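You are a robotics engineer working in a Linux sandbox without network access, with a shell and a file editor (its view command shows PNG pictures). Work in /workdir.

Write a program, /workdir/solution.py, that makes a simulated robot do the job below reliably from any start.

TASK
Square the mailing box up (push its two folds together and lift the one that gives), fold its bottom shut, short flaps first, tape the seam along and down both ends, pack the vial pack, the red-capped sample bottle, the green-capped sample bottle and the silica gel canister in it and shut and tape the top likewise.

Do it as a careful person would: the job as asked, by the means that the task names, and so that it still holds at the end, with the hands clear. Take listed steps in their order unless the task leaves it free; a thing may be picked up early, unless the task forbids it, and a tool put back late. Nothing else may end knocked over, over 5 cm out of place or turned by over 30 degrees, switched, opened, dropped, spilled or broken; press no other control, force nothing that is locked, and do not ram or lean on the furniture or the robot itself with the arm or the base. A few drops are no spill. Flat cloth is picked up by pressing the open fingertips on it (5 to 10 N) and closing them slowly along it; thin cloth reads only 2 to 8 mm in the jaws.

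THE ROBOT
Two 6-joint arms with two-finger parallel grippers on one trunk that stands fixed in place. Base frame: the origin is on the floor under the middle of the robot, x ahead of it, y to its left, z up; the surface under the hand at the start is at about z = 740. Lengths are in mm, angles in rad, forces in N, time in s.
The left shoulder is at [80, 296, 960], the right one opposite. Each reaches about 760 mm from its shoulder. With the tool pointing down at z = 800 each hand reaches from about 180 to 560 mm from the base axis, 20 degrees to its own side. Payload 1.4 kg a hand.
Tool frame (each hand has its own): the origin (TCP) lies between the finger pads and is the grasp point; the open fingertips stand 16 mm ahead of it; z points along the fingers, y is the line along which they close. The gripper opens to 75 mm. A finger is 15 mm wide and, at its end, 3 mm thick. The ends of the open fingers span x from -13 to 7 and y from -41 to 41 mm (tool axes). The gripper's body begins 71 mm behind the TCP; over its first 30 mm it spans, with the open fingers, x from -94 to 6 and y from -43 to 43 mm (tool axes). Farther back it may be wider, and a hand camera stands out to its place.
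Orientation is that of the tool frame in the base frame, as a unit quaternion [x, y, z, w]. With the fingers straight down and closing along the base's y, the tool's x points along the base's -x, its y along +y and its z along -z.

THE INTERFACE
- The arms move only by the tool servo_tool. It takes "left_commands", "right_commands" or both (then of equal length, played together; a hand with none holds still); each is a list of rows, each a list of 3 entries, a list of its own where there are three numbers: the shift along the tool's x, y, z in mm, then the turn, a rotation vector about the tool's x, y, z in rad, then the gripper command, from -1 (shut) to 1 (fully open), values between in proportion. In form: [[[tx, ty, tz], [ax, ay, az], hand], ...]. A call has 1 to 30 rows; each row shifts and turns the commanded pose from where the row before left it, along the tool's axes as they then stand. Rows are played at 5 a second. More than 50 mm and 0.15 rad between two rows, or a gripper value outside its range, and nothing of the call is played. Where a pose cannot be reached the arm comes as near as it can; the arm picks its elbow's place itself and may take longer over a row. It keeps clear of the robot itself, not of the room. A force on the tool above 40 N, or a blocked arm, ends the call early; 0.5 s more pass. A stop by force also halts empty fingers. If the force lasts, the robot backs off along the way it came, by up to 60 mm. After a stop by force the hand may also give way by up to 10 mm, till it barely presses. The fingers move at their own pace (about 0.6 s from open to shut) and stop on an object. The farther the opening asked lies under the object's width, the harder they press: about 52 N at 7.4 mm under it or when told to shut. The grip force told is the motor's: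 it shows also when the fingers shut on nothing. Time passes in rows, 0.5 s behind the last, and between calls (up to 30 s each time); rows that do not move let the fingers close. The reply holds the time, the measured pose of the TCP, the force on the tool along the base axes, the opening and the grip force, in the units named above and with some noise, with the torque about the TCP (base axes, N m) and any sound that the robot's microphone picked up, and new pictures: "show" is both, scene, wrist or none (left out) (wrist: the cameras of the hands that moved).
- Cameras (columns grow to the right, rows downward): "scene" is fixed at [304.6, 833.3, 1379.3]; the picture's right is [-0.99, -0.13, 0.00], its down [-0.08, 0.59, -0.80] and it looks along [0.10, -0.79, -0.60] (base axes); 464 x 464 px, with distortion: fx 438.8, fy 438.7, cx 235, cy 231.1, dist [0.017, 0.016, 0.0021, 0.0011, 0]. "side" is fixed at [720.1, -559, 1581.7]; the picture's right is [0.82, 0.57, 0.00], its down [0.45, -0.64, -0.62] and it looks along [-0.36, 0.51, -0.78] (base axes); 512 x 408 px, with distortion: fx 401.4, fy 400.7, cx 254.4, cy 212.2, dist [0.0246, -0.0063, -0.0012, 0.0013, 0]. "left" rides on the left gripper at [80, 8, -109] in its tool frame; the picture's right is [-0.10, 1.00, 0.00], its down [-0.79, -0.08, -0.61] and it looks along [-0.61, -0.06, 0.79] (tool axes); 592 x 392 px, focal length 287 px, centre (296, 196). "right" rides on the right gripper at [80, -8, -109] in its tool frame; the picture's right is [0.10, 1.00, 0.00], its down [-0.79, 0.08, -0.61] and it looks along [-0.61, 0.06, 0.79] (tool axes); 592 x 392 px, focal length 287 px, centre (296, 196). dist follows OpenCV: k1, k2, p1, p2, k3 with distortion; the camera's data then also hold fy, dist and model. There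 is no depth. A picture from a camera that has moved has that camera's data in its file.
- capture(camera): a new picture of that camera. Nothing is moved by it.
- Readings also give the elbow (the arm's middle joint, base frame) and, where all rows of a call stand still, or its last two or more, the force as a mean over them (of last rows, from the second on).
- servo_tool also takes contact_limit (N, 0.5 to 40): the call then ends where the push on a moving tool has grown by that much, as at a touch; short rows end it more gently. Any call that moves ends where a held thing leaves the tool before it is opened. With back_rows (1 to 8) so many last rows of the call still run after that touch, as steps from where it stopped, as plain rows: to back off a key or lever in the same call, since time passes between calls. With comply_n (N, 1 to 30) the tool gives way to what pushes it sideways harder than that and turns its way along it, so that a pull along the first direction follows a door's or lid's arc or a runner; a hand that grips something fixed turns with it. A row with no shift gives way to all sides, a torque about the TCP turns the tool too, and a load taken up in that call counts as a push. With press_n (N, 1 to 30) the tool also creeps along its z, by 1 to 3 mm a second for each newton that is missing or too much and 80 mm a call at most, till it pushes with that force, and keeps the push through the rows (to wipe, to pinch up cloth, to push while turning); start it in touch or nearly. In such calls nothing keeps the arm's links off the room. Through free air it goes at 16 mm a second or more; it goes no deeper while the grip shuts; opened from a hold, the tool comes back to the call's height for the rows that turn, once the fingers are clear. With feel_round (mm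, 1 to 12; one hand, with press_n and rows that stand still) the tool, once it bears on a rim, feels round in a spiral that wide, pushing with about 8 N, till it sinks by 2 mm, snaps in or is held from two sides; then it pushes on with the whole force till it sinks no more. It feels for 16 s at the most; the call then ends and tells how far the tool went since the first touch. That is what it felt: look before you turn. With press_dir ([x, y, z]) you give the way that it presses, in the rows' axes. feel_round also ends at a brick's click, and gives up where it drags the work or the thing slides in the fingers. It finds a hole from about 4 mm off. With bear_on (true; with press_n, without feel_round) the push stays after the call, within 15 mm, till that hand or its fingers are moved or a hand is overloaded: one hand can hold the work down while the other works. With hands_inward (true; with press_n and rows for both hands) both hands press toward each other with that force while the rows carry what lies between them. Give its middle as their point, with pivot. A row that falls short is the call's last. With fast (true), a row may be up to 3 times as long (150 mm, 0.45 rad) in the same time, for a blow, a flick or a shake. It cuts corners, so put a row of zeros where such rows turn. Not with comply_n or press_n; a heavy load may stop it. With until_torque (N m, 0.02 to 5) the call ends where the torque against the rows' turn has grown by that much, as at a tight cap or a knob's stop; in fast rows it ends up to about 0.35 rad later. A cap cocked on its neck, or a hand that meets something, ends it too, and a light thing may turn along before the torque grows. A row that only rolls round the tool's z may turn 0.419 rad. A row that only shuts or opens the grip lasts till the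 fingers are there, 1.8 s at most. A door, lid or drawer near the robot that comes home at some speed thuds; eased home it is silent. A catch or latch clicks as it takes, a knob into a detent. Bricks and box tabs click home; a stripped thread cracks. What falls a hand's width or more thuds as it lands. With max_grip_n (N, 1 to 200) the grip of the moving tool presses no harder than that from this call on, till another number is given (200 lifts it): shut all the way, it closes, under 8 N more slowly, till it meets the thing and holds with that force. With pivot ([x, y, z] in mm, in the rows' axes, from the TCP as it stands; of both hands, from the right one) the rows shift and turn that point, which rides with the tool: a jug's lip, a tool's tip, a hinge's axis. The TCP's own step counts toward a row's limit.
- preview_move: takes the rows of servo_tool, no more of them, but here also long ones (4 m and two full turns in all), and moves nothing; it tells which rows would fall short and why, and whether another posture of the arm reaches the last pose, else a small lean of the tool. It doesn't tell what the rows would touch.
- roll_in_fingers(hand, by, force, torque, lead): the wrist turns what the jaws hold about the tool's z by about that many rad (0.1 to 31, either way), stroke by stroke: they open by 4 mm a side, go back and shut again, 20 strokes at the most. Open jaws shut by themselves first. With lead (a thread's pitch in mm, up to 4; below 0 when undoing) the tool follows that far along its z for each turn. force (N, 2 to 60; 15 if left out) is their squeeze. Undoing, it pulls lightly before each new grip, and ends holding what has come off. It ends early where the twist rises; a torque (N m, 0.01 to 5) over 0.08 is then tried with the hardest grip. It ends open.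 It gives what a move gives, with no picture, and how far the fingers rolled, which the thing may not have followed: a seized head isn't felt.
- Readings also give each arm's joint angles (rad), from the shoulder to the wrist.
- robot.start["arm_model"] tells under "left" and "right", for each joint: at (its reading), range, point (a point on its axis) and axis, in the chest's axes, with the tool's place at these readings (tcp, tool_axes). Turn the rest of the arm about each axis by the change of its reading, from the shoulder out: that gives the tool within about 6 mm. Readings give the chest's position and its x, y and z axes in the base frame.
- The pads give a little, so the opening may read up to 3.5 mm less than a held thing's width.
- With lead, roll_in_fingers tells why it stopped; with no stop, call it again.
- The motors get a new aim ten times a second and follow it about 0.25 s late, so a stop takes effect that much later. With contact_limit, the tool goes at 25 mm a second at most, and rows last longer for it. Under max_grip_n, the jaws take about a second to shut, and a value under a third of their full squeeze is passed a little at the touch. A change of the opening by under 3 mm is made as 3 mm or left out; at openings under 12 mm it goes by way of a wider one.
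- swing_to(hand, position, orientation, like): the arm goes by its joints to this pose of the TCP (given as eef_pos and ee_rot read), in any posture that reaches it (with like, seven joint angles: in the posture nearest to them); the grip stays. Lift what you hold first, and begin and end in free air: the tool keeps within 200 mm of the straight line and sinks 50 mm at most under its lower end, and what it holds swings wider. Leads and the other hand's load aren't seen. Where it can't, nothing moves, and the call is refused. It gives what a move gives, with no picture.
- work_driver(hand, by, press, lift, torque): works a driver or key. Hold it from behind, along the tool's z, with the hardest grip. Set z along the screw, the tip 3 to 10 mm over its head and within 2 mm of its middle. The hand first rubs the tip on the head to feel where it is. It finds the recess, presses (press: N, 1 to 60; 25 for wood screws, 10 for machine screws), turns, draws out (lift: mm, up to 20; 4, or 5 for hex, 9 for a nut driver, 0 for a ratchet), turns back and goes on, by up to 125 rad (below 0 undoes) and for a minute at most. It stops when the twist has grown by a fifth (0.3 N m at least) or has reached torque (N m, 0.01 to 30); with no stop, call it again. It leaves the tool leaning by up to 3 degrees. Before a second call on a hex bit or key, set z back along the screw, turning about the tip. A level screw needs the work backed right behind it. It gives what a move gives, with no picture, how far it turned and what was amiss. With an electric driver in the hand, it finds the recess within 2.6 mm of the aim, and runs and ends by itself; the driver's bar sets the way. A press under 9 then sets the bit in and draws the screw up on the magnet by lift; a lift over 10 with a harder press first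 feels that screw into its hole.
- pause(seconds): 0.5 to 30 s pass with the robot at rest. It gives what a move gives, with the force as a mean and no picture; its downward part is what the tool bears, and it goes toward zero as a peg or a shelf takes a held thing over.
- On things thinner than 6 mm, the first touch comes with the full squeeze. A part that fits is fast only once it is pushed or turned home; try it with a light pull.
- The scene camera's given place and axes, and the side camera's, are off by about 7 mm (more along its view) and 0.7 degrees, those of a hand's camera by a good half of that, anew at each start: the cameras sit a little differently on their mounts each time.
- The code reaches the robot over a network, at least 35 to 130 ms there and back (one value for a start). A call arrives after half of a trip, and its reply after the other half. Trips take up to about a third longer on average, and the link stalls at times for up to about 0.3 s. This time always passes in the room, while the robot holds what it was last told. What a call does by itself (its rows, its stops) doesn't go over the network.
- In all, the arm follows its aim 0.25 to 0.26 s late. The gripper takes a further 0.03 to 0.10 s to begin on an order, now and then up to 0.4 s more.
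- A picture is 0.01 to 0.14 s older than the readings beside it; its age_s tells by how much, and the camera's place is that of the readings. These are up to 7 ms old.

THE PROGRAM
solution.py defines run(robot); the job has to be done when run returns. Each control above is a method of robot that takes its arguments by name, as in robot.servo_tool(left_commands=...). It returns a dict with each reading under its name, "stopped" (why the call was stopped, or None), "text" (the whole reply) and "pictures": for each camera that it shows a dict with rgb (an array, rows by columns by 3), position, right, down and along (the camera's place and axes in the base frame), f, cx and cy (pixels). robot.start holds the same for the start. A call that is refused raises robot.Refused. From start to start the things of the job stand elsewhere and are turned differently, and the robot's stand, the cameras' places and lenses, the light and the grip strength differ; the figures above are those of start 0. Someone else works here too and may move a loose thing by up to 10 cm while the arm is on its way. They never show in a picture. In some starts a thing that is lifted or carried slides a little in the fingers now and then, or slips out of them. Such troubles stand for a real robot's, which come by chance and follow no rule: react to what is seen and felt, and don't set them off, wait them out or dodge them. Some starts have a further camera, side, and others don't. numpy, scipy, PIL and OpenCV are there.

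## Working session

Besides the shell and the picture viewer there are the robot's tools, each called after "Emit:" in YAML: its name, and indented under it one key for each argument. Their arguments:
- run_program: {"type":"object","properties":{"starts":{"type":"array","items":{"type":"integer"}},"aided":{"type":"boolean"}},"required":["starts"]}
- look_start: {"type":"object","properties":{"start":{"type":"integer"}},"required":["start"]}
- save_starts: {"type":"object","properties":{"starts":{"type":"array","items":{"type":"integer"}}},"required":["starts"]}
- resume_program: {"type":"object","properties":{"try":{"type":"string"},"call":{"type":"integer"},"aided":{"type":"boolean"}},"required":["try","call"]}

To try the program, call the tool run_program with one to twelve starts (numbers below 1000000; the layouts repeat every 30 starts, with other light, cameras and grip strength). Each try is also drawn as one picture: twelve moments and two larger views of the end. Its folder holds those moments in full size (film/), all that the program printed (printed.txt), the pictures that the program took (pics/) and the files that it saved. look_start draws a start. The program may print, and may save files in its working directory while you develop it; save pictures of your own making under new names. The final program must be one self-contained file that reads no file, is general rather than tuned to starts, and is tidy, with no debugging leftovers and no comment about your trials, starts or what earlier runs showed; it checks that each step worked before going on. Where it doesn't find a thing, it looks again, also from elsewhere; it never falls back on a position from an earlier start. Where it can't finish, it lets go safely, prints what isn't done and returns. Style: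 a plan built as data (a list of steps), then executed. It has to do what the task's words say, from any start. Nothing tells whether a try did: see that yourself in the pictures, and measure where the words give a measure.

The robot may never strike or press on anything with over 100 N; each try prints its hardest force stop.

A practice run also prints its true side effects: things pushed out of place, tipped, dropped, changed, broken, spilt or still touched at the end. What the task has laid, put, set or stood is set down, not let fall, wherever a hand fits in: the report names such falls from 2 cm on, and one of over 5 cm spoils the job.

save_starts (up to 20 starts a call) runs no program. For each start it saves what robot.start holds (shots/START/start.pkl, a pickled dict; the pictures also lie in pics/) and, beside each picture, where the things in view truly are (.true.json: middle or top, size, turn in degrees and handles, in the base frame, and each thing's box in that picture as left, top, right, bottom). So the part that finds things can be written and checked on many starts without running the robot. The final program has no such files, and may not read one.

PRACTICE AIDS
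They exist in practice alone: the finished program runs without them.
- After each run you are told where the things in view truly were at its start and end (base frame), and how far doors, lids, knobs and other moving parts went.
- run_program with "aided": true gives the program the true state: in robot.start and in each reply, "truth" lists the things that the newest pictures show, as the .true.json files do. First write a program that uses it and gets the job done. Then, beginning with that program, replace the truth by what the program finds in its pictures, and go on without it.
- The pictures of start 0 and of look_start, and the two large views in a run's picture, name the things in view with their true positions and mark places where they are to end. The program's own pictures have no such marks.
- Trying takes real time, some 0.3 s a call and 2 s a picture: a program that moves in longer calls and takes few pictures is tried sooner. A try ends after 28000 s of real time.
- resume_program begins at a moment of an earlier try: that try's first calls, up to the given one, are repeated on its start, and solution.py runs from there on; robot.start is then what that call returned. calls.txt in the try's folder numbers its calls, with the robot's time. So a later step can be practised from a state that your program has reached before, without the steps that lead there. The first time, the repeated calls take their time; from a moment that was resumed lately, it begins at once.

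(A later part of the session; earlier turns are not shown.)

```bash
cd /workdir; ls; ls exp; cat lib.py
```

```text
__pycache__
col.py
exp
kin.py
lib.py
lib_old.py
mk
mont.py
pic
pics
runs
shots
solution.py
start0
tmp
vis.py
e1.py
e10.py
e11.py
e12.py
e13.py
e14.py
e15.py
e16.py
e17.py
e18.py
e19.py
e2.py
e20.py
e3.py
e4.py
e5.py
e6.py
e7.py
e8.py
e9.py
fold.py
fold2.py
gun.py
sq.py
stand.py
turn.py
import numpy as np, json, cv2, pickle
from scipy.spatial.transform import Rotation as Rot
np.set_printoptions(precision=1,suppress=True,linewidth=200)
def rot(axis,a):
    x,y,z=axis; c,s=np.cos(a),np.sin(a); C=1-c
    return np.array([[c+x*x*C,x*y*C-z*s,x*z*C+y*s],[y*x*C+z*s,c+y*y*C,y*z*C-x*s],[z*x*C-y*s,z*y*C+x*s,c+z*z*C]])
def rx(d): return rot((1,0,0),np.radians(d))
def ry(d): return rot((0,1,0),np.radians(d))
def rz(d): return rot((0,0,1),np.radians(d))
def V(*a): return np.array(a,float)
def unit(v): v=np.asarray(v,float); return v/np.linalg.norm(v)
def rv(M): return Rot.from_matrix(M).as_rotvec()
def expm(v): return Rot.from_rotvec(v).as_matrix()
D=np.diag([-1.,1,-1])
def axes(z,x=None,y=None):
    z=unit(z)
    if x is not None: x=unit(x-z*np.dot(x,z)); y=np.cross(z,x)
    else: y=unit(y-z*np.dot(y,z)); x=np.cross(y,z)
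    return np.c_[x,y,z]
Z=V(0,0,1)
def cross(a,b): return np.array([a[1]*b[2]-a[2]*b[1],a[2]*b[0]-a[0]*b[2],a[0]*b[1]-a[1]*b[0]])
class Arm:
    """q = azimuth, shoulder, elbow, wrist pitch, wrist yaw, roll"""
    K=np.array([80,80,80,10,10,10.]); LO=np.radians([-148,-88,2,-88,-88,-118]); HI=np.radians([148,118,175,88,88,118])
    L1=264.; L2=np.hypot(245,60); BEND=np.arctan2(60,245)
    def __init__(s,base): s.base=base
    def fk(s,q,full=False):
        r=V(np.cos(q[0]),np.sin(q[0]),0); l=V(-r[1],r[0],0); way=lambda a:r*np.cos(a)-Z*np.sin(a)
        S=s.base+20*r; E=S+s.L1*way(q[1]-np.pi/2); a=q[1]+q[2]-np.pi/2; J=E+s.L2*way(a-s.BEND); f=way(a+q[3]); W=J+74*f
        x0=way(a+q[3]+np.pi/2); z=f*np.cos(q[4])+l*np.sin(q[4]); x=x0*np.cos(q[5])+cross(z,x0)*np.sin(q[5])
        p=W+166.3*z+44*x; R=np.array([x,cross(z,x),z]).T
        return (p,R,np.array([s.base,S,E,J,W,W]),np.array([Z,l,l,l,-x0,z])) if full else (p,R)
    def ik(s,p,R):
        x,z=R[:,0],R[:,2]; W=p-166.3*z-44*x-s.base; az=np.arctan2(W[1],W[0]); r=V(np.cos(az),np.sin(az),0); l=V(-r[1],r[0],0)
        ph=np.arctan2(-z[2],z@r); x0=-r*np.sin(ph)-Z*np.cos(ph); a,h=W@r-20-74*np.cos(ph),W[2]+74*np.sin(ph); d=np.hypot(a,h); over=d-s.L1-s.L2
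        ac=lambda c:np.arccos(min(1,max(-1,c)))
        q2=np.arctan2(a,h)-ac((s.L1**2+d*d-s.L2**2)/(2*s.L1*d)); q3=ac((d*d-s.L1**2-s.L2**2)/(2*s.L1*s.L2))+s.BEND
        return V(az,q2,q3,ph-q2-q3+np.pi/2,np.arcsin(min(1,max(-1,z@l))),np.arctan2(cross(x0,x)@z,x0@x)),over
    def room(s,p,R):
        q,over=s.ik(p,R)
        return min(np.degrees(min((q-s.LO).min(),(s.HI-q).min())),-over)
    def slack(s,p,R):
        q,over=s.ik(p,R); return np.r_[np.degrees(np.minimum(q-s.LO,s.HI-q)),-over]
    def fit(s,p,R,least=2.5):
        for _ in range(25):
            m=s.slack(p,R); i=int(np.argmin(m))
            if m[i]>=least-.05: break
            nudge=lambda v:(p+v[:3],expm(v[3:]*.02)@R)
            g=np.array([s.slack(*nudge(e*.01))[i]-m[i] for e in np.eye(6)])/.01
            v=g*(least-m[i])/(g@g+1e-6); p,R=nudge(v*min(1,15/np.linalg.norm(v)))
        return p,R
    def push(s,p,R,F,at=None,M=None):
        q,e=s.ik(p,R); pp,RR,P,A=s.fk(q,True)
        tau=np.cross(A,(p if at is None else at)-P)@F/1000+(0 if M is None else A@M)
        p2,R2=s.fk(q+tau/s.K)
        return p+p2-pp,R2@RR.T@R
class Bot:
    def q(s,h): return np.array(s.last[h+'_joint angles'])[[0,1,3,4,5,6]]
    def push(s,h,p,R,F,at=None): return s.arm[h].push(p,R,np.array(F,float),at)
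    def save(s): s.log[0][0]['_base']=BASE; pickle.dump(s.log,open('log.pkl','wb'))
    def __init__(s,robot):
        s.arm={'left':Arm(V(60,300,959.8)),'right':Arm(V(60,-300,959.8))}
        s.r=robot; s.truth={}; s.cmd={}; s.g={}; s.log=[]; s.take(robot.start)
        for h in('left','right'):
            s.cmd[h]=s.pose(h); s.g[h]=float(np.clip(s.last[h+'_width']/37.5-1,-1,1))
    def take(s,r):
        if 'left_eef_pos' in r: s.last=r
        s.log.append(({k:v for k,v in r.items() if k!='pictures'},dict(s.cmd),dict(s.g)))
        for l in r['text'].split('\n'):
            if not (getattr(s,'quiet',0) and l.startswith('heard')) and not l.startswith(('left_','right_','chest','time_s','taken','stops so far','left joints allow','right joints allow')): print('  TXT',l[:260])
        for t in r.get('truth') or []: s.truth[t['name'].replace('mailing box ','')]=t
        return r
    def pose(s,h): return np.array(s.last[h+'_eef_pos']),Rot.from_quat(s.last[h+'_ee_rot']).as_matrix()
    def F(s,h): return np.array(s.last[h+'_contact_force'])
    def rep(s,h,tag=''):
        p,R=s.pose(h); c=s.cmd[h]
        print(f"{tag} t{s.last['time_s']} {h[0]} p{p} dp{p-c[0]} dR{np.degrees(rv(R@c[1].T))} F{s.F(h)} w{s.last[h+'_width']} g{s.last[h+'_grip_force']}",s.last['stopped'] or '',s.last.get('sound',''))
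    def swing(s,h,p,R,**k):
        r=s.r.swing_to(hand=h,position=list(map(float,p)),orientation=list(Rot.from_matrix(R).as_quat()),**k); s.cmd[h]=(np.array(p,float),R); s.take(r)
    def cap(s,c):
        r=s.take(s.r.capture(camera=c)); return r['pictures'][c]
    def move(s,left=None,right=None,step=25,ang=0.12,hold=0,**k):
        """left/right: list of (p,R[,g]) waypoints, None entries keep"""
        W={h:w for h,w in(('left',left),('right',right)) if w is not None}
        W={h:([w] if isinstance(w,tuple) else w) for h,w in W.items()}
        n=max(len(w) for w in W.values()); P={h:[] for h in W}; cur={h:(*s.cmd[h],s.g[h]) for h in W}
        for i in range(n):
            nx={}; m=1
            for h,w in W.items():
                t=w[min(i,len(w)-1)]; c=cur[h]
                nx[h]=(c[0] if t[0] is None else np.array(t[0],float),c[1] if t[1] is None else t[1],t[2] if len(t)>2 else c[2])
                m=max(m,int(np.ceil(np.linalg.norm(nx[h][0]-c[0])/step-1e-6)),int(np.ceil(np.linalg.norm(rv(c[1].T@nx[h][1]))/ang-1e-6)))
            for h in W:
                c,t=cur[h],nx[h]; v=rv(c[1].T@t[1])
                P[h]+=[(c[0]+(t[0]-c[0])*j/m,c[1]@expm(v*j/m),t[2]) for j in range(1,m+1)]
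            cur=nx
        for h in W: P[h]+=[P[h][-1]]*hold
        N=len(P[h])
        for h in W:
            Q=[(*s.arm[h].fit(p,R),g) for p,R,g in P[h]]
            dv=[(np.linalg.norm(a[0]-c[0]),np.degrees(np.linalg.norm(rv(a[1].T@c[1])))) for a,c in zip(Q,P[h])]
            if np.max(dv)>2: print('FIT',h,np.max(dv,0),'end',np.array(dv[-1]))
            P[h]=Q
        for h in W:
            i=0
            while i<len(P[h]):
                a=P[h][i-1] if i else s.cmd[h]; c=P[h][i]; v=rv(a[1].T@c[1])
                if np.linalg.norm(v)>(.44 if k.get('fast') else .149) or np.linalg.norm(c[0]-a[0])>(149 if k.get('fast') else 49.5):
                    for o in W:
                        a=P[o][i-1] if i else s.cmd[o]; c=P[o][i]; P[o].insert(i,(*s.arm[o].fit((a[0]+c[0])/2,a[1]@expm(rv(a[1].T@c[1])/2),1.5),c[2]))
                    if len(P[h])>N+200: raise RuntimeError('path breaks')
                else: i+=1
        N=len(P[h])
        for a in range(0,N,30):
            kw={}
            for h in W:
                rows=[]; p0,R0=s.cmd[h]
                for p,R,g in P[h][a:a+30]:
                    rows.append([(R0.T@(p-p0)).tolist(),rv(R0.T@R).tolist(),float(g)]); p0,R0=p,R
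                kw[h+'_commands']=rows; s.cmd[h]=(p0,R0); s.g[h]=g
            kk=dict(k)
            if a+30<N: kk.pop('show',None)
            r=s.take(s.r.servo_tool(**kw,**kk))
            if r['stopped'] or 'out of reach' in r['text']:
                print('STOPPED',r['stopped'])
                for h in W: s.cmd[h]=s.pose(h)
                s.log[-1][1].update(s.cmd)
                break
        return r
    def jmove(s,step=40,**W):
        P={}
        for h,t in W.items():
            a=s.arm[h]; q0=a.ik(*s.cmd[h])[0]; q1=a.ik(t[0],t[1])[0]
            q1=a.ik(*a.fit(t[0],t[1]))[0]
            P[h]=[(*a.fk(q0+(q1-q0)*f),*t[2:]) for f in np.linspace(0,1,7)[1:-1]]+[t]
        return s.move(**P,step=step,ang=.145)
    def grip(s,h,g,**k): return s.move(**{h:(None,None,g)},hold=1,**k)
    def angles(s):
        return ' '.join(f"{''.join(w[0] for w in n.split())}={t['now']:.1f}" for n,t in s.truth.items() if 'now' in t)

def boxframe(b):
    t=b.truth['back wall']; l=b.truth['left wall']
    u=unit((np.array(t['centre'])-l['centre'])*[1,1,0]); w=np.cross([0,0,1],u); C=np.array(t['centre'])-85*u; C[2]=740
    return C,u,w
Z=V(0,0,1)

def run(robot):
    b=Bot(robot)
    if RESUME:
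        for h in b.cmd: b.cmd[h]=tuple(map(np.array,RESUME[0][h])); b.g[h]=RESUME[1][h]
        b.truth.update(RESUME[2])
    try: main(b)
    finally: b.save()
RESUME=None; BASE=0

def tilted(u,w,t): return axes(-Z*np.cos(np.radians(t))+u*np.sin(np.radians(t)),x=-w)
def tip(p,R): return p-16*R[:,2]
def short(n): return ''.join(w[0] for w in n.replace('mailing box ','').split())
def snap(b,tag,cams=('side',),hands=True):
    T={}
    for c in cams:
        b.cap(c); T.update({t['name']:t for t in b.log[-1][0].get('truth') or []})
    m=T.get('mailing box',{})
    print(tag,*(('L',b.pose('left')[0].round(),b.F('left').round(),'R',b.pose('right')[0].round(),b.F('right').round()) if hands else ()),' '.join(f"{short(n)}={t['now']:.0f}" for n,t in T.items() if 'now' in t and abs(t['now'])>2),m.get('centre'),m.get('yaw'),m.get('tilt'))
    return T
def wallang(T):
    for n in ('left wall','right wall','back wall'):
        t=T.get('mailing box '+n)
        if t: return t['now'] if n!='back wall' else 180-t['now']
def boxpose(b,cams=('side','scene')):
    T=snap(b,'pose',cams,False); g=lambda n:T.get('mailing box '+n if n else 'mailing box')
    c=lambda n:np.array(g(n)['centre'])
    if g('left wall') and g('right wall'): O=(c('left wall')+c('right wall'))/2; u=unit(c('right wall')-c('left wall'))
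    else:
        O=(c('')+c('back wall'))/2; wl=g('left wall') or g('right wall'); u=unit(np.array(wl['centre'])-O)*(-1 if g('left wall') else 1)
    e3=np.array((g('back wall') or g('left wall') or g('right wall'))['axis'])
    return O,axes(e3,x=u)
```

```bash
cd /workdir; cat mk; cat pic; cat exp/fold2.py; cat exp/gun.py
```

```text
#!/usr/bin/env python3
# mk file [run call]
import sys,pickle,glob,py_compile
s=open('/workdir/lib.py').read()+open(sys.argv[1]).read()
if len(sys.argv)>2:
    d=glob.glob(f'/workdir/runs/{int(sys.argv[2]):03d}_*')[0]; n=int(sys.argv[3]); L=pickle.load(open(d+'/log.pkl','rb'))
    base=L[0][0].get('_base',0); T={}
    for e in L[:n-base+1]:
        for t in e[0].get('truth') or []: T[t['name'].replace('mailing box ','')]=t
    e=L[n-base]; print(d,e[0].get('time_s'),open(d+'/calls.txt').read().split('\n')[n-1])
    s+=f"\nRESUME={repr(({h:(c[0].tolist(),c[1].tolist()) for h,c in e[1].items()},{h:float(g) for h,g in e[2].items()},T))}\nBASE={n}\n"
open('/workdir/solution.py','w').write(s); py_compile.compile('/workdir/solution.py',doraise=True)
#!/usr/bin/env python3
# pic run cam cols scale [crop] [slice a:b]
import sys,glob,subprocess
d=glob.glob(f'/workdir/runs/{int(sys.argv[1]):03d}_*')[0]; fs=sorted(f for c in sys.argv[2].split(',') for f in glob.glob(d+f'/pics/*_{c}.png') if '/000_' not in f)
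crop=sys.argv[5] if len(sys.argv)>5 and sys.argv[5]!='-' else ''
if len(sys.argv)>6: fs=eval(f'fs[{sys.argv[6]}]') if ':' in sys.argv[6] else [fs[int(i)] for i in sys.argv[6].split(',')]
subprocess.run(['/workdir/mont.py','/workdir/tmp/m.png',sys.argv[3],sys.argv[4]]+[f+('@'+crop if crop else '') for f in fs]); print(len(fs))
def onflap(hinge,n,th,t,kap,r=68,gap=0):
    """both fingertips on the outer face of a flap at angle th; the tool leans t outward and is turned kap about the flap's normal"""
    a=np.radians(th); tt=np.radians(t); e=n*np.sin(a)+Z*np.cos(a); N=-n*np.cos(a)+Z*np.sin(a)
    R=rot(N,np.radians(kap))@axes(n*np.sin(tt)-Z*np.cos(tt),x=-n); gam=np.radians(43-t); P=hinge+r*e
    if a<gam: P=P+N*(85-r)*np.tan(gam-a)
    return P+(2+gap)*N-R@V(np.interp(th+t,(80,100),(-13,7)),0,16),R,N,hinge+r*e
def hinges(b,end='bottom',cams=('side','scene')):
    T=snap(b,'hinges',cams,False); H={}
    for n in ('left','right','front','back'):
        t=T.get(f'mailing box {n} {end} flap')
        if t: H[n]=(np.array(t['pivot']),np.array(t['axis']),t['now'])
    return H
def frame(H):
    O=(H['front'][0]+H['back'][0])/2; d=H['front'][1]*np.sign(H['front'][1][1]); print('O',O,'az',np.degrees(np.arctan2(d[1],d[0])).round()); return O,unit(d*[1,1,0])
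def foldpair(b,cfg,top=135,r=68,verbose=True,g=0.2,lead=16):
    tl=lambda th:np.interp(th,(0,45,90,135),(12,24,38,32))
    def at(h,th,gap=0,F=0):
        hg,nn,kap=cfg[h]; p,R,N,P=onflap(hg,nn,th,tl(th),np.interp(th,(0,45,90,135),kap),r,gap)
        return b.push(h,p,R,-F*N,P)+(g,)
    grid=np.arange(-10,160,2.)
    tab={h:np.array([at(h,t)[0] for t in grid]) for h in cfg}
    meas=lambda h:float(grid[np.argmin(np.linalg.norm(tab[h]-b.pose(h)[0],axis=1))])
    for h in cfg: print([round(b.arm[h].room(*at(h,th,0,5)[:2])) for th in range(0,136,15)])
    b.jmove(**{h:(at(h,0,30)[0]+15*Z,at(h,0,30)[1],g) for h in cfg})
    b.move(**{h:at(h,0,12) for h in cfg},step=12); snap(b,'ready')
    F={h:2. for h in cfg}; th=0
    for i in range(22):
        b.move(**{h:at(h,th,0,F[h]) for h in cfg},step=8,hold=1); m={h:meas(h) for h in cfg}
        if verbose: snap(b,f'th{th:.0f} m{list(m.values())} F{np.array(list(F.values()))}',hands=False)
        for h in cfg: F[h]=float(np.clip(F[h]+.2*(th-m[h]),1,14))
        if min(m.values())>top-6: break
        th=min(top,np.mean(list(m.values()))+lead)
    b.move(**{h:[at(h,t,3) for t in range(int(th),79,-15)] for h in cfg},step=12,hold=1); snap(b,f'back')
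    b.move(**{h:(b.cmd[h][0]+40*Z-20*cfg[h][1],None) for h in cfg})
def longpair(b,O,d,top=92,r=66,dwell=10):
    n=np.cross(Z,d)   # toward the robot
    cfg={'left':(O-85*n+12*d,n,-d),'right':(O+85*n-12*d,-n,d)}
    def at(h,th,gap=0,F=0):
        hg,nn,al=cfg[h]; a=np.radians(th); t=np.radians(55); e=nn*np.sin(a)+Z*np.cos(a); N=-nn*np.cos(a)+Z*np.sin(a)
        R=axes(al*np.sin(t)-Z*np.cos(t),x=-al); P=hg+r*e
        return b.push(h,P+(2+gap+np.interp(th,(0,30,90),(7,3,0)))*N-R@V(7,0,16),R,-F*N,P)+(-1,)
    for h in cfg: print([round(b.arm[h].room(*at(h,th,0,3)[:2])) for th in range(0,91,15)])
    b.move(**{h:(b.cmd[h][0]*[1,1,0]+1045*Z+50*-cfg[h][2],None,-1) for h in cfg})
    b.jmove(**{h:(at(h,0,25)[0]+40*Z,at(h,0,25)[1]) for h in cfg}); b.move(**{h:at(h,0,15) for h in cfg},step=12); snap(b,'ready')
    for th in (15,30,45,60,75,top):
        b.move(**{h:at(h,th,0,np.interp(th,(0,60,90),(2,4,6))) for h in cfg},step=8,hold=1); snap(b,f'th{th}')
    b.take(b.r.pause(seconds=dwell))
    b.move(**{h:[at(h,t,3) for t in (75,60,45)] for h in cfg},step=12)
    b.move(**{h:(b.cmd[h][0]+30*Z-90*cfg[h][2],None) for h in cfg}); snap(b,'free',('side','scene'))
def holdseam(b,O,d,s=75,F=14,up=0):
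    t=np.radians(55); R=axes(-d*np.sin(t)-Z*np.cos(t),x=d); P=O+s*d+(2+up)*Z
    return b.push('left',P-R@V(7,0,16),R,-F*Z,P)+(1,)
def sideflap(hg,n,al,th,r=70,gap=0,t=50):
    a=np.radians(th); t=np.radians(t); e=n*np.sin(a)+Z*np.cos(a); N=-n*np.cos(a)+Z*np.sin(a)
    R=axes(al*np.sin(t)-Z*np.cos(t),x=-al); P=hg+r*e
    return P+(2+gap+np.interp(th,(0,30,90),(10,4,0)))*N-R@V(7,0,16),R,N,P
def pair(b,fn,top,g,dwell=10,lead=14,verbose=True,back=45,F0=3):
    def at(h,th,gap=0,F=0):
        p,R,N,P=fn[h](th,gap); return b.push(h,*b.arm[h].fit(p,R),-F*N,P)+(g[h],)
    grid=np.arange(-10,top+25,2.); tab={h:np.array([at(h,t)[0] for t in grid]) for h in fn}
    meas=lambda h:float(grid[np.argmin(np.linalg.norm(tab[h]-b.pose(h)[0],axis=1))])
    b.jmove(**{h:(at(h,0,25)[0]+35*Z,at(h,0,25)[1],g[h]) for h in fn})
    b.move(**{h:at(h,0,12) for h in fn},step=12); snap(b,'ready')
    F={h:F0 for h in fn}; th=8
    for i in range(22):
        b.move(**{h:at(h,th,0,F[h]) for h in fn},step=8,hold=1); m={h:meas(h) for h in fn}
        if verbose: snap(b,f'th{th:.0f} m{list(m.values())} F{np.array(list(F.values()))}',hands=False)
        for h in fn: F[h]=float(np.clip(F[h]+.18*(th-m[h]),1,14))
        if min(m.values())>top-6: break
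        th=min(top,np.mean(list(m.values()))+lead)
    b.take(b.r.pause(seconds=dwell))
    b.move(**{h:[at(h,t,4) for t in range(int(th),back-1,-15)] for h in fn},step=12,hold=1)
def longpair(b,O,d):
    n=np.cross(Z,d)
    b.move(left=(b.cmd['left'][0]*[1,1,0]+1045*Z+50*d,None,-1),right=(b.cmd['right'][0]*[1,1,0]+1045*Z-20*d,None))
    pair(b,{'left':lambda th,gap:sideflap(O-85*n+15*d,n,-d,th,70,gap),'right':lambda th,gap:onflap(O+85*n-10*d,-n,th,np.interp(th,(0,45,90),(15,28,45)),0,68,gap)},94,{'left':-1,'right':.4},back=34)
    b.move(left=(b.cmd['left'][0]+30*Z+90*d,None),right=(b.cmd['right'][0]+50*Z+20*n,None)); snap(b,'free')
def rollflap(b,O,d,side,top=78,pitch=20,V0=7):
    n=np.cross(Z,d)*side; hg=O-85*n; ax=np.cross(Z,n); a=np.radians(pitch); R0=axes(-d*np.cos(a)-Z*np.sin(a),x=-Z)
    def at(th,back=0,F=0,lead=0):
        M=rot(ax,np.radians(th)); R=rot(ax,np.radians(th+lead))@R0; p=hg+M@(102*d+58*Z)-back*R[:,2]
        return b.push('left',p,R,-F*Z)
    print([round(b.arm['left'].room(*at(th))) for th in range(0,91,15)])
    b.jmove(left=at(0,60)+(0,)); b.move(left=at(0),step=12,hold=1); b.grip('left',-1); snap(b,'pinch')
    for th in (15,30,45,60,top):
        b.move(left=at(th,0,V0,5),step=8,ang=.08,hold=1); snap(b,f'th{th} w{b.last["left_width"]}')
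    b.take(b.r.pause(seconds=10))
    b.move(left=[at(60,0,3),at(46,0,1)],step=10,hold=1); b.grip('left',-.4); b.move(left=at(46,60),step=12); snap(b,'free')
def holdseam(b,O,d,s=75,F=14,up=0,t=55,H=0):
    t=np.radians(t); R=axes(-d*np.sin(t)-Z*np.cos(t),x=d); P=O+s*d+(2+up)*Z
    return b.push('left',P-R@V(7,0,16),R,-F*Z+H*d,P)+(1,)
def rollflap(b,O,d,side,top=78,pitch=20,V0=7,to=None):
    def at(th,back=0,F=0,lead=0,up=0):
        n=np.cross(Z,d)*side; hg=O-85*n; ax=np.cross(Z,n); a=np.radians(pitch); R0=axes(-d*np.cos(a)-Z*np.sin(a),x=-Z)
        M=rot(ax,np.radians(th)); R=rot(ax,np.radians(th+lead))@R0; p=hg+M@(102*d+58*Z)-back*R[:,2]+up*Z
        return b.push('left',p,R,-F*Z)
    b.jmove(left=at(0,60)+(0,)); b.move(left=at(0),step=12,hold=1); b.grip('left',-1); snap(b,'pinch',hands=False)
    if to is not None:
        O0,a0=O,np.degrees(np.arctan2(d[1],d[0])); W=[]
        for f in np.linspace(0,1,5): O=O0+(to[0]-O0)*f; d=rz(a0+(to[1]-a0)*f)@V(1,0,0); W.append(at(0,up=4))
        b.move(left=W+[at(0)],step=12,ang=.06,hold=2); O,d=frame(hinges(b))
    print([round(b.arm['left'].room(*at(th))) for th in range(0,91,15)])
    b.move(left=[at(th,0,V0,5) for th in (0,15,30,45,60,top)],step=8,ang=.08,hold=1); snap(b,f'w{b.last["left_width"]}',hands=False)
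    b.take(b.r.pause(seconds=10))
    b.move(left=[at(60,0,3),at(46,0,1)],step=10,hold=1); b.grip('left',-.4); b.move(left=at(46,60),step=12)
def sidehold(b,O,d,F=20,up=0,s=30,n=-64,lean=45,hd=-60,xs=1,H=0,g=1):
    h=rz(hd)@d; R=axes(-h*np.sin(np.radians(lean))-Z*np.cos(np.radians(lean)),x=h*xs); P=O+s*d+n*np.cross(Z,d)+(2+up)*Z
    return b.push('left',P-R@V(7*xs,0,16),R,-F*Z+H*d,P)+(g,)
def gunR(d,lam):
    l=np.radians(lam); X=-Z*np.cos(l)-d*np.sin(l); Y=-d*np.cos(l)+Z*np.sin(l); return np.c_[X,Y,np.cross(X,Y)]
def gtool(gx,flip,gam=0,gz=0):
    g=np.radians(gam); return V(gx,-17,gz),axes(V(np.sin(g),0,-np.cos(g)),x=V(1 if flip else -1,0,0))
def gunpose(b,cams=('right',)):
    for c in cams: b.cap(c)
    g=b.truth['blue tape gun']; return np.array(g['centre']),rz(g['yaw'])
def flipgun(b,gx=-62):
    b.jmove(right=(V(430,-400,900),D,1)); c,G=gunpose(b); t,T=gtool(-70,0)
    b.move(right=[(c+G@t+60*Z,G@T),(c+G@t,G@T)],step=15); b.grip('right',-1)
    G2=rz(70); c2=V(480,-400,769)-G2@V(35,7.5,0)
    b.move(right=[(c+G@t+70*Z,G@T),(c2+G2@t+70*Z,G2@T)],step=15)
    b.move(right=(c2+G2@t,G2@T),step=8,hold=1); b.grip('right',1)
    b.move(right=(c2+G2@t+100*Z,G2@T)); c,G=gunpose(b); t,T=gtool(gx,1)
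    b.jmove(right=(c+G@t+70*Z,G@T)); b.move(right=(c+G@t,G@T),step=15); b.grip('right',-1); gunpose(b)
    b.move(right=(c+G@t+150*Z,G@T),step=15); gunpose(b,('side','right'))
    return t,T
ROLLER=V(141.5,-50.5,0)
def gp(roller,d,lam,t,T):
    G=gunR(d,lam); return roller+G@(t-ROLLER),G@T
def gpush(b,roller,d,lam,t,T,F=V(0,0,0),W=5.3):
    G=gunR(d,lam); p,R=gp(roller,d,lam,t,T); com=roller+G@(V(20,-5,-5)-ROLLER)
    return b.arm['right'].push(p,R,F+W*Z,roller,np.cross(com-roller,W*Z)/1000)
def grep(b,tag,t,T):
    p,R=b.pose('right'); G=R@T.T; n0=len(b.log)
    print(tag,'roller',p+G@(ROLLER-t),'X',G[:,0]*57.3,'F',b.F('right'),'M',b.last['right_ft_torque'],b.last['right_width'],b.last.get('sound',''))
SEEN=set()
def news(b):
    for n,x in b.truth.items():
        if n not in SEEN or 'tape' in n:
            if 'flap' not in n and 'wall' not in n: print('   ',{k:v for k,v in x.items() if k not in('box','handles')})
            SEEN.add(n)
class Gun:
    def __init__(s,b,O,d): s.b,s.O,s.d=b,O,d; s.t,s.T=gtool(-62,1); s.off=V(0,0,0); s.W=4.6
    def where(s):
        p,R=s.b.pose('right'); G=R@s.T.T; r=p+G@(ROLLER-s.t)-s.O; d=s.d
        return V(r@d,r@np.cross(Z,d),r[2]),np.degrees(np.arctan2(-G[:,0]@d,-G[2,0]))
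    def at(s,x,z,lam,Fd=0,Fz=0,n=0): return gpush(s.b,s.O+x*s.d+z*Z+n*np.cross(Z,s.d),s.d,lam,s.t,s.T,Fd*s.d-Fz*Z,s.W)
    def go(s,x,z,lam,Fd=0,Fz=0,tag='',cams=(),step=8,n=0,**k):
        s.b.move(right=s.at(x,z,lam,Fd,Fz,n),step=step,ang=.06,hold=3,**k); w,l=s.where()
        print(tag,(x,z,lam,Fd,Fz),'->',w.round(),l.round(),'F',s.b.F('right').round(),'M',s.b.last['right_ft_torque'],s.b.last.get('sound',''))
        if cams: snap(s.b,'  ',cams,False)
        for n,x in s.b.truth.items():
            if n not in SEEN and 'flap' not in n and 'wall' not in n: print('NEW',x); SEEN.add(n)
    def track(s,cam='side'):
        s.b.cap(cam); T={t['name'].replace('mailing box ',''):t for t in s.b.log[-1][0]['truth']}
        m=T.get('mailing box')
        if m:
            d=rz(m['yaw'])@V(1,0,0); d*=np.sign(d@s.d); c=np.array(m['centre']); n=np.cross(Z,d); O=c-85*n*np.sign((c-s.O)@n); O[2]=s.O[2]
            print('      box moved',(O-s.O).round(),' '.join(f"{short(n)}={t['now']:.0f}" for n,t in T.items() if 'now' in t and ('front' in n or 'back' in n) and 'flap' in n)); s.O,s.d=O,d
def gtrue(b,O,d):
    from scipy.optimize import least_squares
    t=b.truth['blue tape gun']; c=np.array(t['centre']); v=np.array(t['handles'][0])-c; G0=b.pose('right')[1]@gtool(-62,1)[1].T
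    def res(w):
        G=expm(w)@G0; hz=np.hypot(*G[:2,0])
        return np.r_[(G@V(-94,-16.8,0)-v)/.5,(np.degrees(np.arccos(G[2,2]))-t['tilt'])/.4,((np.degrees(np.arctan2(G[1,0],G[0,0]))-t['yaw']+180)%360-180)*hz/.4,w/.05]
    G=expm(least_squares(res,np.zeros(3)).x)@G0; r=c+G@ROLLER-O; n=np.cross(Z,d)
    return V(r@d,r@n,r[2]).round(),'lam/skew/tilt',np.degrees(V(np.arctan2(-G[:,0]@d,-G[2,0]),G[:,2]@d,G[2,2])).round()
class Gun(Gun):
    def go(s,x,z,lam,Fd=0,Fz=0,step=8,n=0,**k):
        n0=len(s.b.log); s.b.quiet=True; s.b.move(right=s.at(x,z,lam,Fd,Fz,n),step=step,ang=.06,hold=3,**k); w,l=s.where(); s.b.quiet=False
        h=[l[7:] for e in s.b.log[n0:] for l in e[0]['text'].split('\n') if l.startswith('heard')]
        print((x,n,z,lam,Fd,Fz),'->',w.round(),'true',*gtrue(s.b,s.O,s.d),'F',s.b.F('right').round(),*h); return ' '.join(h)
def parkleft(b):
    p,R=b.pose('left'); b.move(left=[(p+15*Z,R),(p+40*Z+60*rz(110)@V(1,0,0),R)]); b.jmove(left=(V(200,600,900),rz(60)@D))
class Gun(Gun):
    dn=0; dl=0
    def go(s,x,z,lam,Fd=0,Fz=0,step=8,n=0,**k):
        n0=len(s.b.log); s.b.quiet=True; s.b.move(right=s.at(x,z,lam+s.dl,Fd,Fz,n+s.dn),step=step,ang=.06,hold=2,**k); w,l=s.where(); s.b.quiet=False
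        h=[l[7:] for e in s.b.log[n0:] for l in e[0]['text'].split('\n') if l.startswith('heard')]; t=gtrue(s.b,s.O,s.d); s.true=t[0]
        s.dn-=.6*(t[0][1]+2-n); s.dl-=.5*(t[2][0]-lam)
        print((x,z,lam,Fd,Fz),'->',w.round(),t[0],t[2],'F',s.b.F('right').round(),*h); return ' '.join(h)
```

```bash
cd /workdir; cat exp/e19.py; echo ------; cat exp/e20.py; echo -----; cat exp/sq.py; echo ----; cat exp/stand.py; echo ----; cat col.py; echo; cat vis.py; ls runs | tail -5; cat runs/042*/calls.txt | tail -45 | cut -c1-150
```

```text
def main(b):
    H=hinges(b); O,d=frame(H)
    b.move(left=(b.cmd['left'][0]*[1,1,0]+1045*Z+120*d,None),right=[(b.cmd['right'][0]*[1,1,0]+1030*Z-40*d,None),(V(380,-400,1020),None)])
    rollflap(b,O,d,1,to=(V(445,-105,O[2]),135)); O,d=frame(hinges(b))
    rollflap(b,O,d,-1); O,d=frame(hinges(b))
    t,T=flipgun(b)
    b.jmove(right=(V(450,-450,1080),rz(20)@ry(-60)@D))
    p,R,g=holdseam(b,O,d,75,0,75); b.jmove(left=(p+70*d,R,g)); b.move(left=(p,R))
    for up,F in ((30,3),(10,6),(0,14)): b.move(left=holdseam(b,O,d,75,F,up),step=8,hold=1)
    b.move(left=[holdseam(b,O,d,80,14,0,40),holdseam(b,O,d,85,20,0,30,-3)],step=10,hold=2)
    O,d=frame(hinges(b)); g=Gun(b,O,d); b.jmove(right=g.at(-175,20,-35)); g.go(-160,-55,-40,step=20)
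------
def main(b):
    O=V(433.5,-111,927); d=rz(136)@V(1,0,0); g=Gun(b,O,d); b.cap('side'); g.track()
    g.go(-165,-50,-40); g.go(-165,-50,-40)
    g.go(-138,-52,-40,3.5); g.go(-138,-42,-40,3.5); g.go(-138,-20,-40,3.5); g.go(-138,-5,-40,3.5); x0=g.where()[0][0]
    for z in range(3,50,5):
        g.go(-138,z,-40,3.5)
        if g.where()[0][0]>x0+11: break
    g.go(-112,14,-35,2,4); g.go(-95,14,-25,1,7); g.go(-70,14,-10,0,8);  g.go(-40,14,0,0,8); g.go(-10,14,5,0,8)
    p,R=b.pose('left'); b.move(left=[(p+15*Z,R)]); b.move(left=sidehold(b,g.O,g.d,0,25)); g.track()
    for F in (4,10,16): b.move(left=sidehold(b,g.O,g.d,F),step=10,hold=1)
    b.rep('left'); g.track()
    for x in (20,50,80): g.go(x,14,10,0,8)
    g.go(105,14,30,0,7); g.go(115,14,48,0,6); g.track(); b.cap('scene')
-----
def square(b,top,verbose=True):
    C,u,w=boxframe(b)
    RL=tilted(u,w,30); RR=tilted(u,w,-12); out=lambda R:R[:,1]*np.sign(R[:,1]@u)
    rt=lambda p,R,g=75:tip(p,R)-out(R)*g/2
    b.move(left=(tip(C-225*u+40*Z,RL),RL,-1),right=(rt(C+225*u+40*Z,RR),RR,1),step=40)
    b.move(left=(tip(C-225*u-4*Z,RL),RL),right=(rt(C+225*u-4*Z,RR),RR),step=8)
    for F in (20,26,31):
        b.move(left=b.push('left',tip(C-208*u,RL),RL,F*u-3*Z),right=b.push('right',rt(C+202*u,RR),RR,-F*u-1*Z),step=12,hold=2)
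        b.move(right=b.push('right',rt(C+201*u+28*Z,RR),RR,-F*u+1*Z),step=6,hold=2)
        if wallang(snap(b,f'F{F}'))>6: break
    H=C+35*u+3.5*Z
    def cradle(ph,F,lift=0):
        a=np.radians(ph); td=max(12,ph/2) if ph<90 else 90-ph/2; t=np.radians(td); R=tilted(u,w,-td)
        e=u*np.cos(a)+Z*np.sin(a); K=H+170*e+3.5*Z+u*(3.5*np.tan(np.pi/2-a/2) if td>=90-ph else 2)
        I=K-u*(75*np.sin(a+t)/np.sin(a) if td>=90-ph else 75/np.cos(t))
        return b.push('right',tip(I+out(R)*37.5,R)+lift*Z,R,F)
    for ph,F in ((20,16),(30,10),(45,7),(60,5),(75,4)):
        b.move(left=b.push('left',tip(C-208*u,RL),RL,F*u-3*Z),right=cradle(ph,-F*u,5),step=10,hold=1)
        if verbose: snap(b,f'ph{ph} F{F}')
    b.move(right=cradle(92,-6*Z-2*u),step=10); snap(b,'cr')
    b.move(left=(tip(C-240*u+20*Z,RL),RL),step=10); b.move(left=(V(300,330,950),D))
    for ph in range(100,top+1,10):
        b.move(right=cradle(ph,-6*Z-1*u),step=10)
        if verbose or ph==top: snap(b,f'ph{ph}')
    b.move(right=[cradle(ph,-1*Z) for ph in range(top,99,-10)],step=10); snap(b,'back')
    p,R=b.cmd['right']; b.move(right=(p+25*u+40*Z,R),step=8); snap(b,'rel')
----
def stand(b,O,yaw0,c1,yaw1,over=5):
    h='left'; T=axes(rz(-32)@V(1,0,0),y=Z); t=V(-135.5+25,20,85)
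    def at(th,f,extra=0,lift=0,back=0):
        B=rz(yaw0+(yaw1-yaw0)*f)@ry(th); a=np.radians(th); c=O[:2]+(np.array(c1)-O[:2])*f
        P=V(*c,740+135.5*np.sin(a)+87*np.cos(a)+lift); R=B@ry(extra)@T
        return P+B@t-back*R[:,2],R
    p,R=at(0,0,22,0,55); b.jmove(left=(V(300,260,1050),rz(-20)@ry(-20)@R,0)); b.jmove(left=(p+V(-10,0,70),R)); b.move(left=(p,R)); snap(b,"pre")
    b.move(left=at(0,0,22,5),step=10,hold=1); b.grip(h,-1); snap(b,'pinched')
    b.move(left=[at(th,th/90,max(over,22-th/2),15) for th in (15,30,45,60,75,90)],step=15,ang=.1)
    b.move(left=at(90,1,over/2,-3),step=6,hold=1); snap(b,'down')
    b.grip(h,0); b.move(left=at(90,1,0,20,70),step=15); snap(b,'free')
SG={'left':-1,'right':1}
----
exec(open('/workdir/lib.py').read()); exec(open('/workdir/exp/gun.py').read()); exec(open('/workdir/exp/fold2.py').read())
AL=Arm(V(60,300,959.8)); AR=Arm(V(60,-300,959.8))
def seg(a,b,r,n=6): return np.c_[np.linspace(a,b,n),np.full(n,r)]
def body(A,p,R):
    q,_=A.ik(p,R); p,R,P,ax=A.fk(q,True); B,S,E,J,W,_=P; T=lambda *v:p+R@V(*v)
    a=q[1]+q[2]-np.pi/2; r=V(np.cos(q[0]),np.sin(q[0]),0); up=r*np.sin(a)+Z*np.cos(a)
    return {'upper':seg(S,E,45),'fore':seg(E+55*up,J,45),'wrist':seg(J,W,48,3),'motor':seg(W,T(-44,0,-110),38,3),
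      'palm':np.vstack([seg(T(-75,y,-88),T(-10,y,-88),22,3) for y in(-25,25)]),'fing':np.vstack([seg(T(-3,y,10),T(-15,y,-60),10,4) for y in (-40,40)]),'cam':seg(T(0,0,-125),T(80,0,-109),14,3)}
def gunbody(roller,G):
    T=lambda *v:roller+G@(V(*v)-ROLLER)
    return {'handle':seg(T(-145,-17,0),T(-20,-17,0),20),'roll':np.array([[*T(35+28*np.cos(a),7.5+28*np.sin(a),0),30] for a in np.arange(0,6.28,.785)]),'nose':seg(T(90,-35,0),T(135,-45,0),28,3)}
def clear(a,b):
    return min((float((np.linalg.norm(x[:,None,:3]-y[None,:,:3],axis=2)-x[:,None,3]-y[None,:,3]).min()),i,j) for i,x in a.items() for j,y in b.items())

import numpy as np, json, cv2
from PIL import Image
def load(f):
    f=f.rsplit('.',1)[0] if f.endswith(('.png','.json')) else f
    c=json.load(open(f+'.json')); c={k:(np.array(v) if isinstance(v,list) else v) for k,v in c.items()}
    c['rgb']=np.array(Image.open(f+'.png').convert('RGB')); return c
def proj(c,P):
    M=np.array([c['right'],c['down'],c['along']]); X=(np.asarray(P,float)-c['position'])@M.T
    x,y=X[...,0]/X[...,2],X[...,1]/X[...,2]
    if 'dist' in c:
        k1,k2,p1,p2,k3=c['dist']; r=x*x+y*y; k=1+k1*r+k2*r*r+k3*r**3
        x,y=x*k+2*p1*x*y+p2*(r+2*x*x),y*k+p1*(r+2*y*y)+2*p2*x*y
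    return np.stack([c['f']*x+c['cx'],c.get('fy',c['f'])*y+c['cy']],-1)
def ortho(c,o,u,v,W,H,s):
    a,b=np.meshgrid(np.arange(W)-W/2,np.arange(H)-H/2)
    P=np.array(o)+a[...,None]*np.array(u)/s+b[...,None]*np.array(v)/s
    m=proj(c,P).astype(np.float32); return cv2.remap(c['rgb'],m[...,0],m[...,1],cv2.INTER_CUBIC)
def grid(im,s,step=20):
    im=im.copy(); H,W=im.shape[:2]
    for k in range(-400,401,step):
        x=int(W/2+k*s); y=int(H/2+k*s)
        for kk in range(-400,401,step): cv2.circle(im,(x,int(H/2+kk*s)),1,(0,255,0),-1)
        cv2.putText(im,str(k),(x-8,10),0,.3,(255,255,0)); cv2.putText(im,str(-k),(0,y+3),0,.3,(255,255,0))
    return im
040_start0
040_start15
040_start5
041_start0
042_start0
175 289.6 s servo_tool
176 289.7 s capture
177 289.9 s capture
178 294.3 s servo_tool
179 296.5 s servo_tool
180 297.7 s servo_tool
181 300.4 s servo_tool
182 302.4 s servo_tool
183 305.7 s servo_tool
184 309.4 s servo_tool
185 309.5 s capture
186 309.6 s capture
187 312.7 s servo_tool
188 314.9 s servo_tool
189 315.0 s capture
190 315.2 s capture
191 316.4 s servo_tool
192 318.1 s servo_tool
193 320.5 s servo_tool
194 322.0 s servo_tool
195 323.6 s servo_tool
196 325.1 s servo_tool
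197 326.5 s servo_tool
198 327.8 s servo_tool
199 329.0 s servo_tool
200 330.2 s servo_tool
201 332.3 s servo_tool
202 334.3 s servo_tool
203 337.1 s servo_tool
204 340.0 s servo_tool
205 342.5 s servo_tool
206 344.0 s servo_tool
207 346.6 s servo_tool
208 346.7 s capture
209 348.6 s servo_tool
210 350.2 s servo_tool
211 351.8 s servo_tool
212 351.9 s capture
213 354.1 s servo_tool
214 356.1 s servo_tool
215 357.9 s servo_tool
216 361.4 s servo_tool
217 363.6 s servo_tool
218 363.8 s capture
219 363.9 s capture
```

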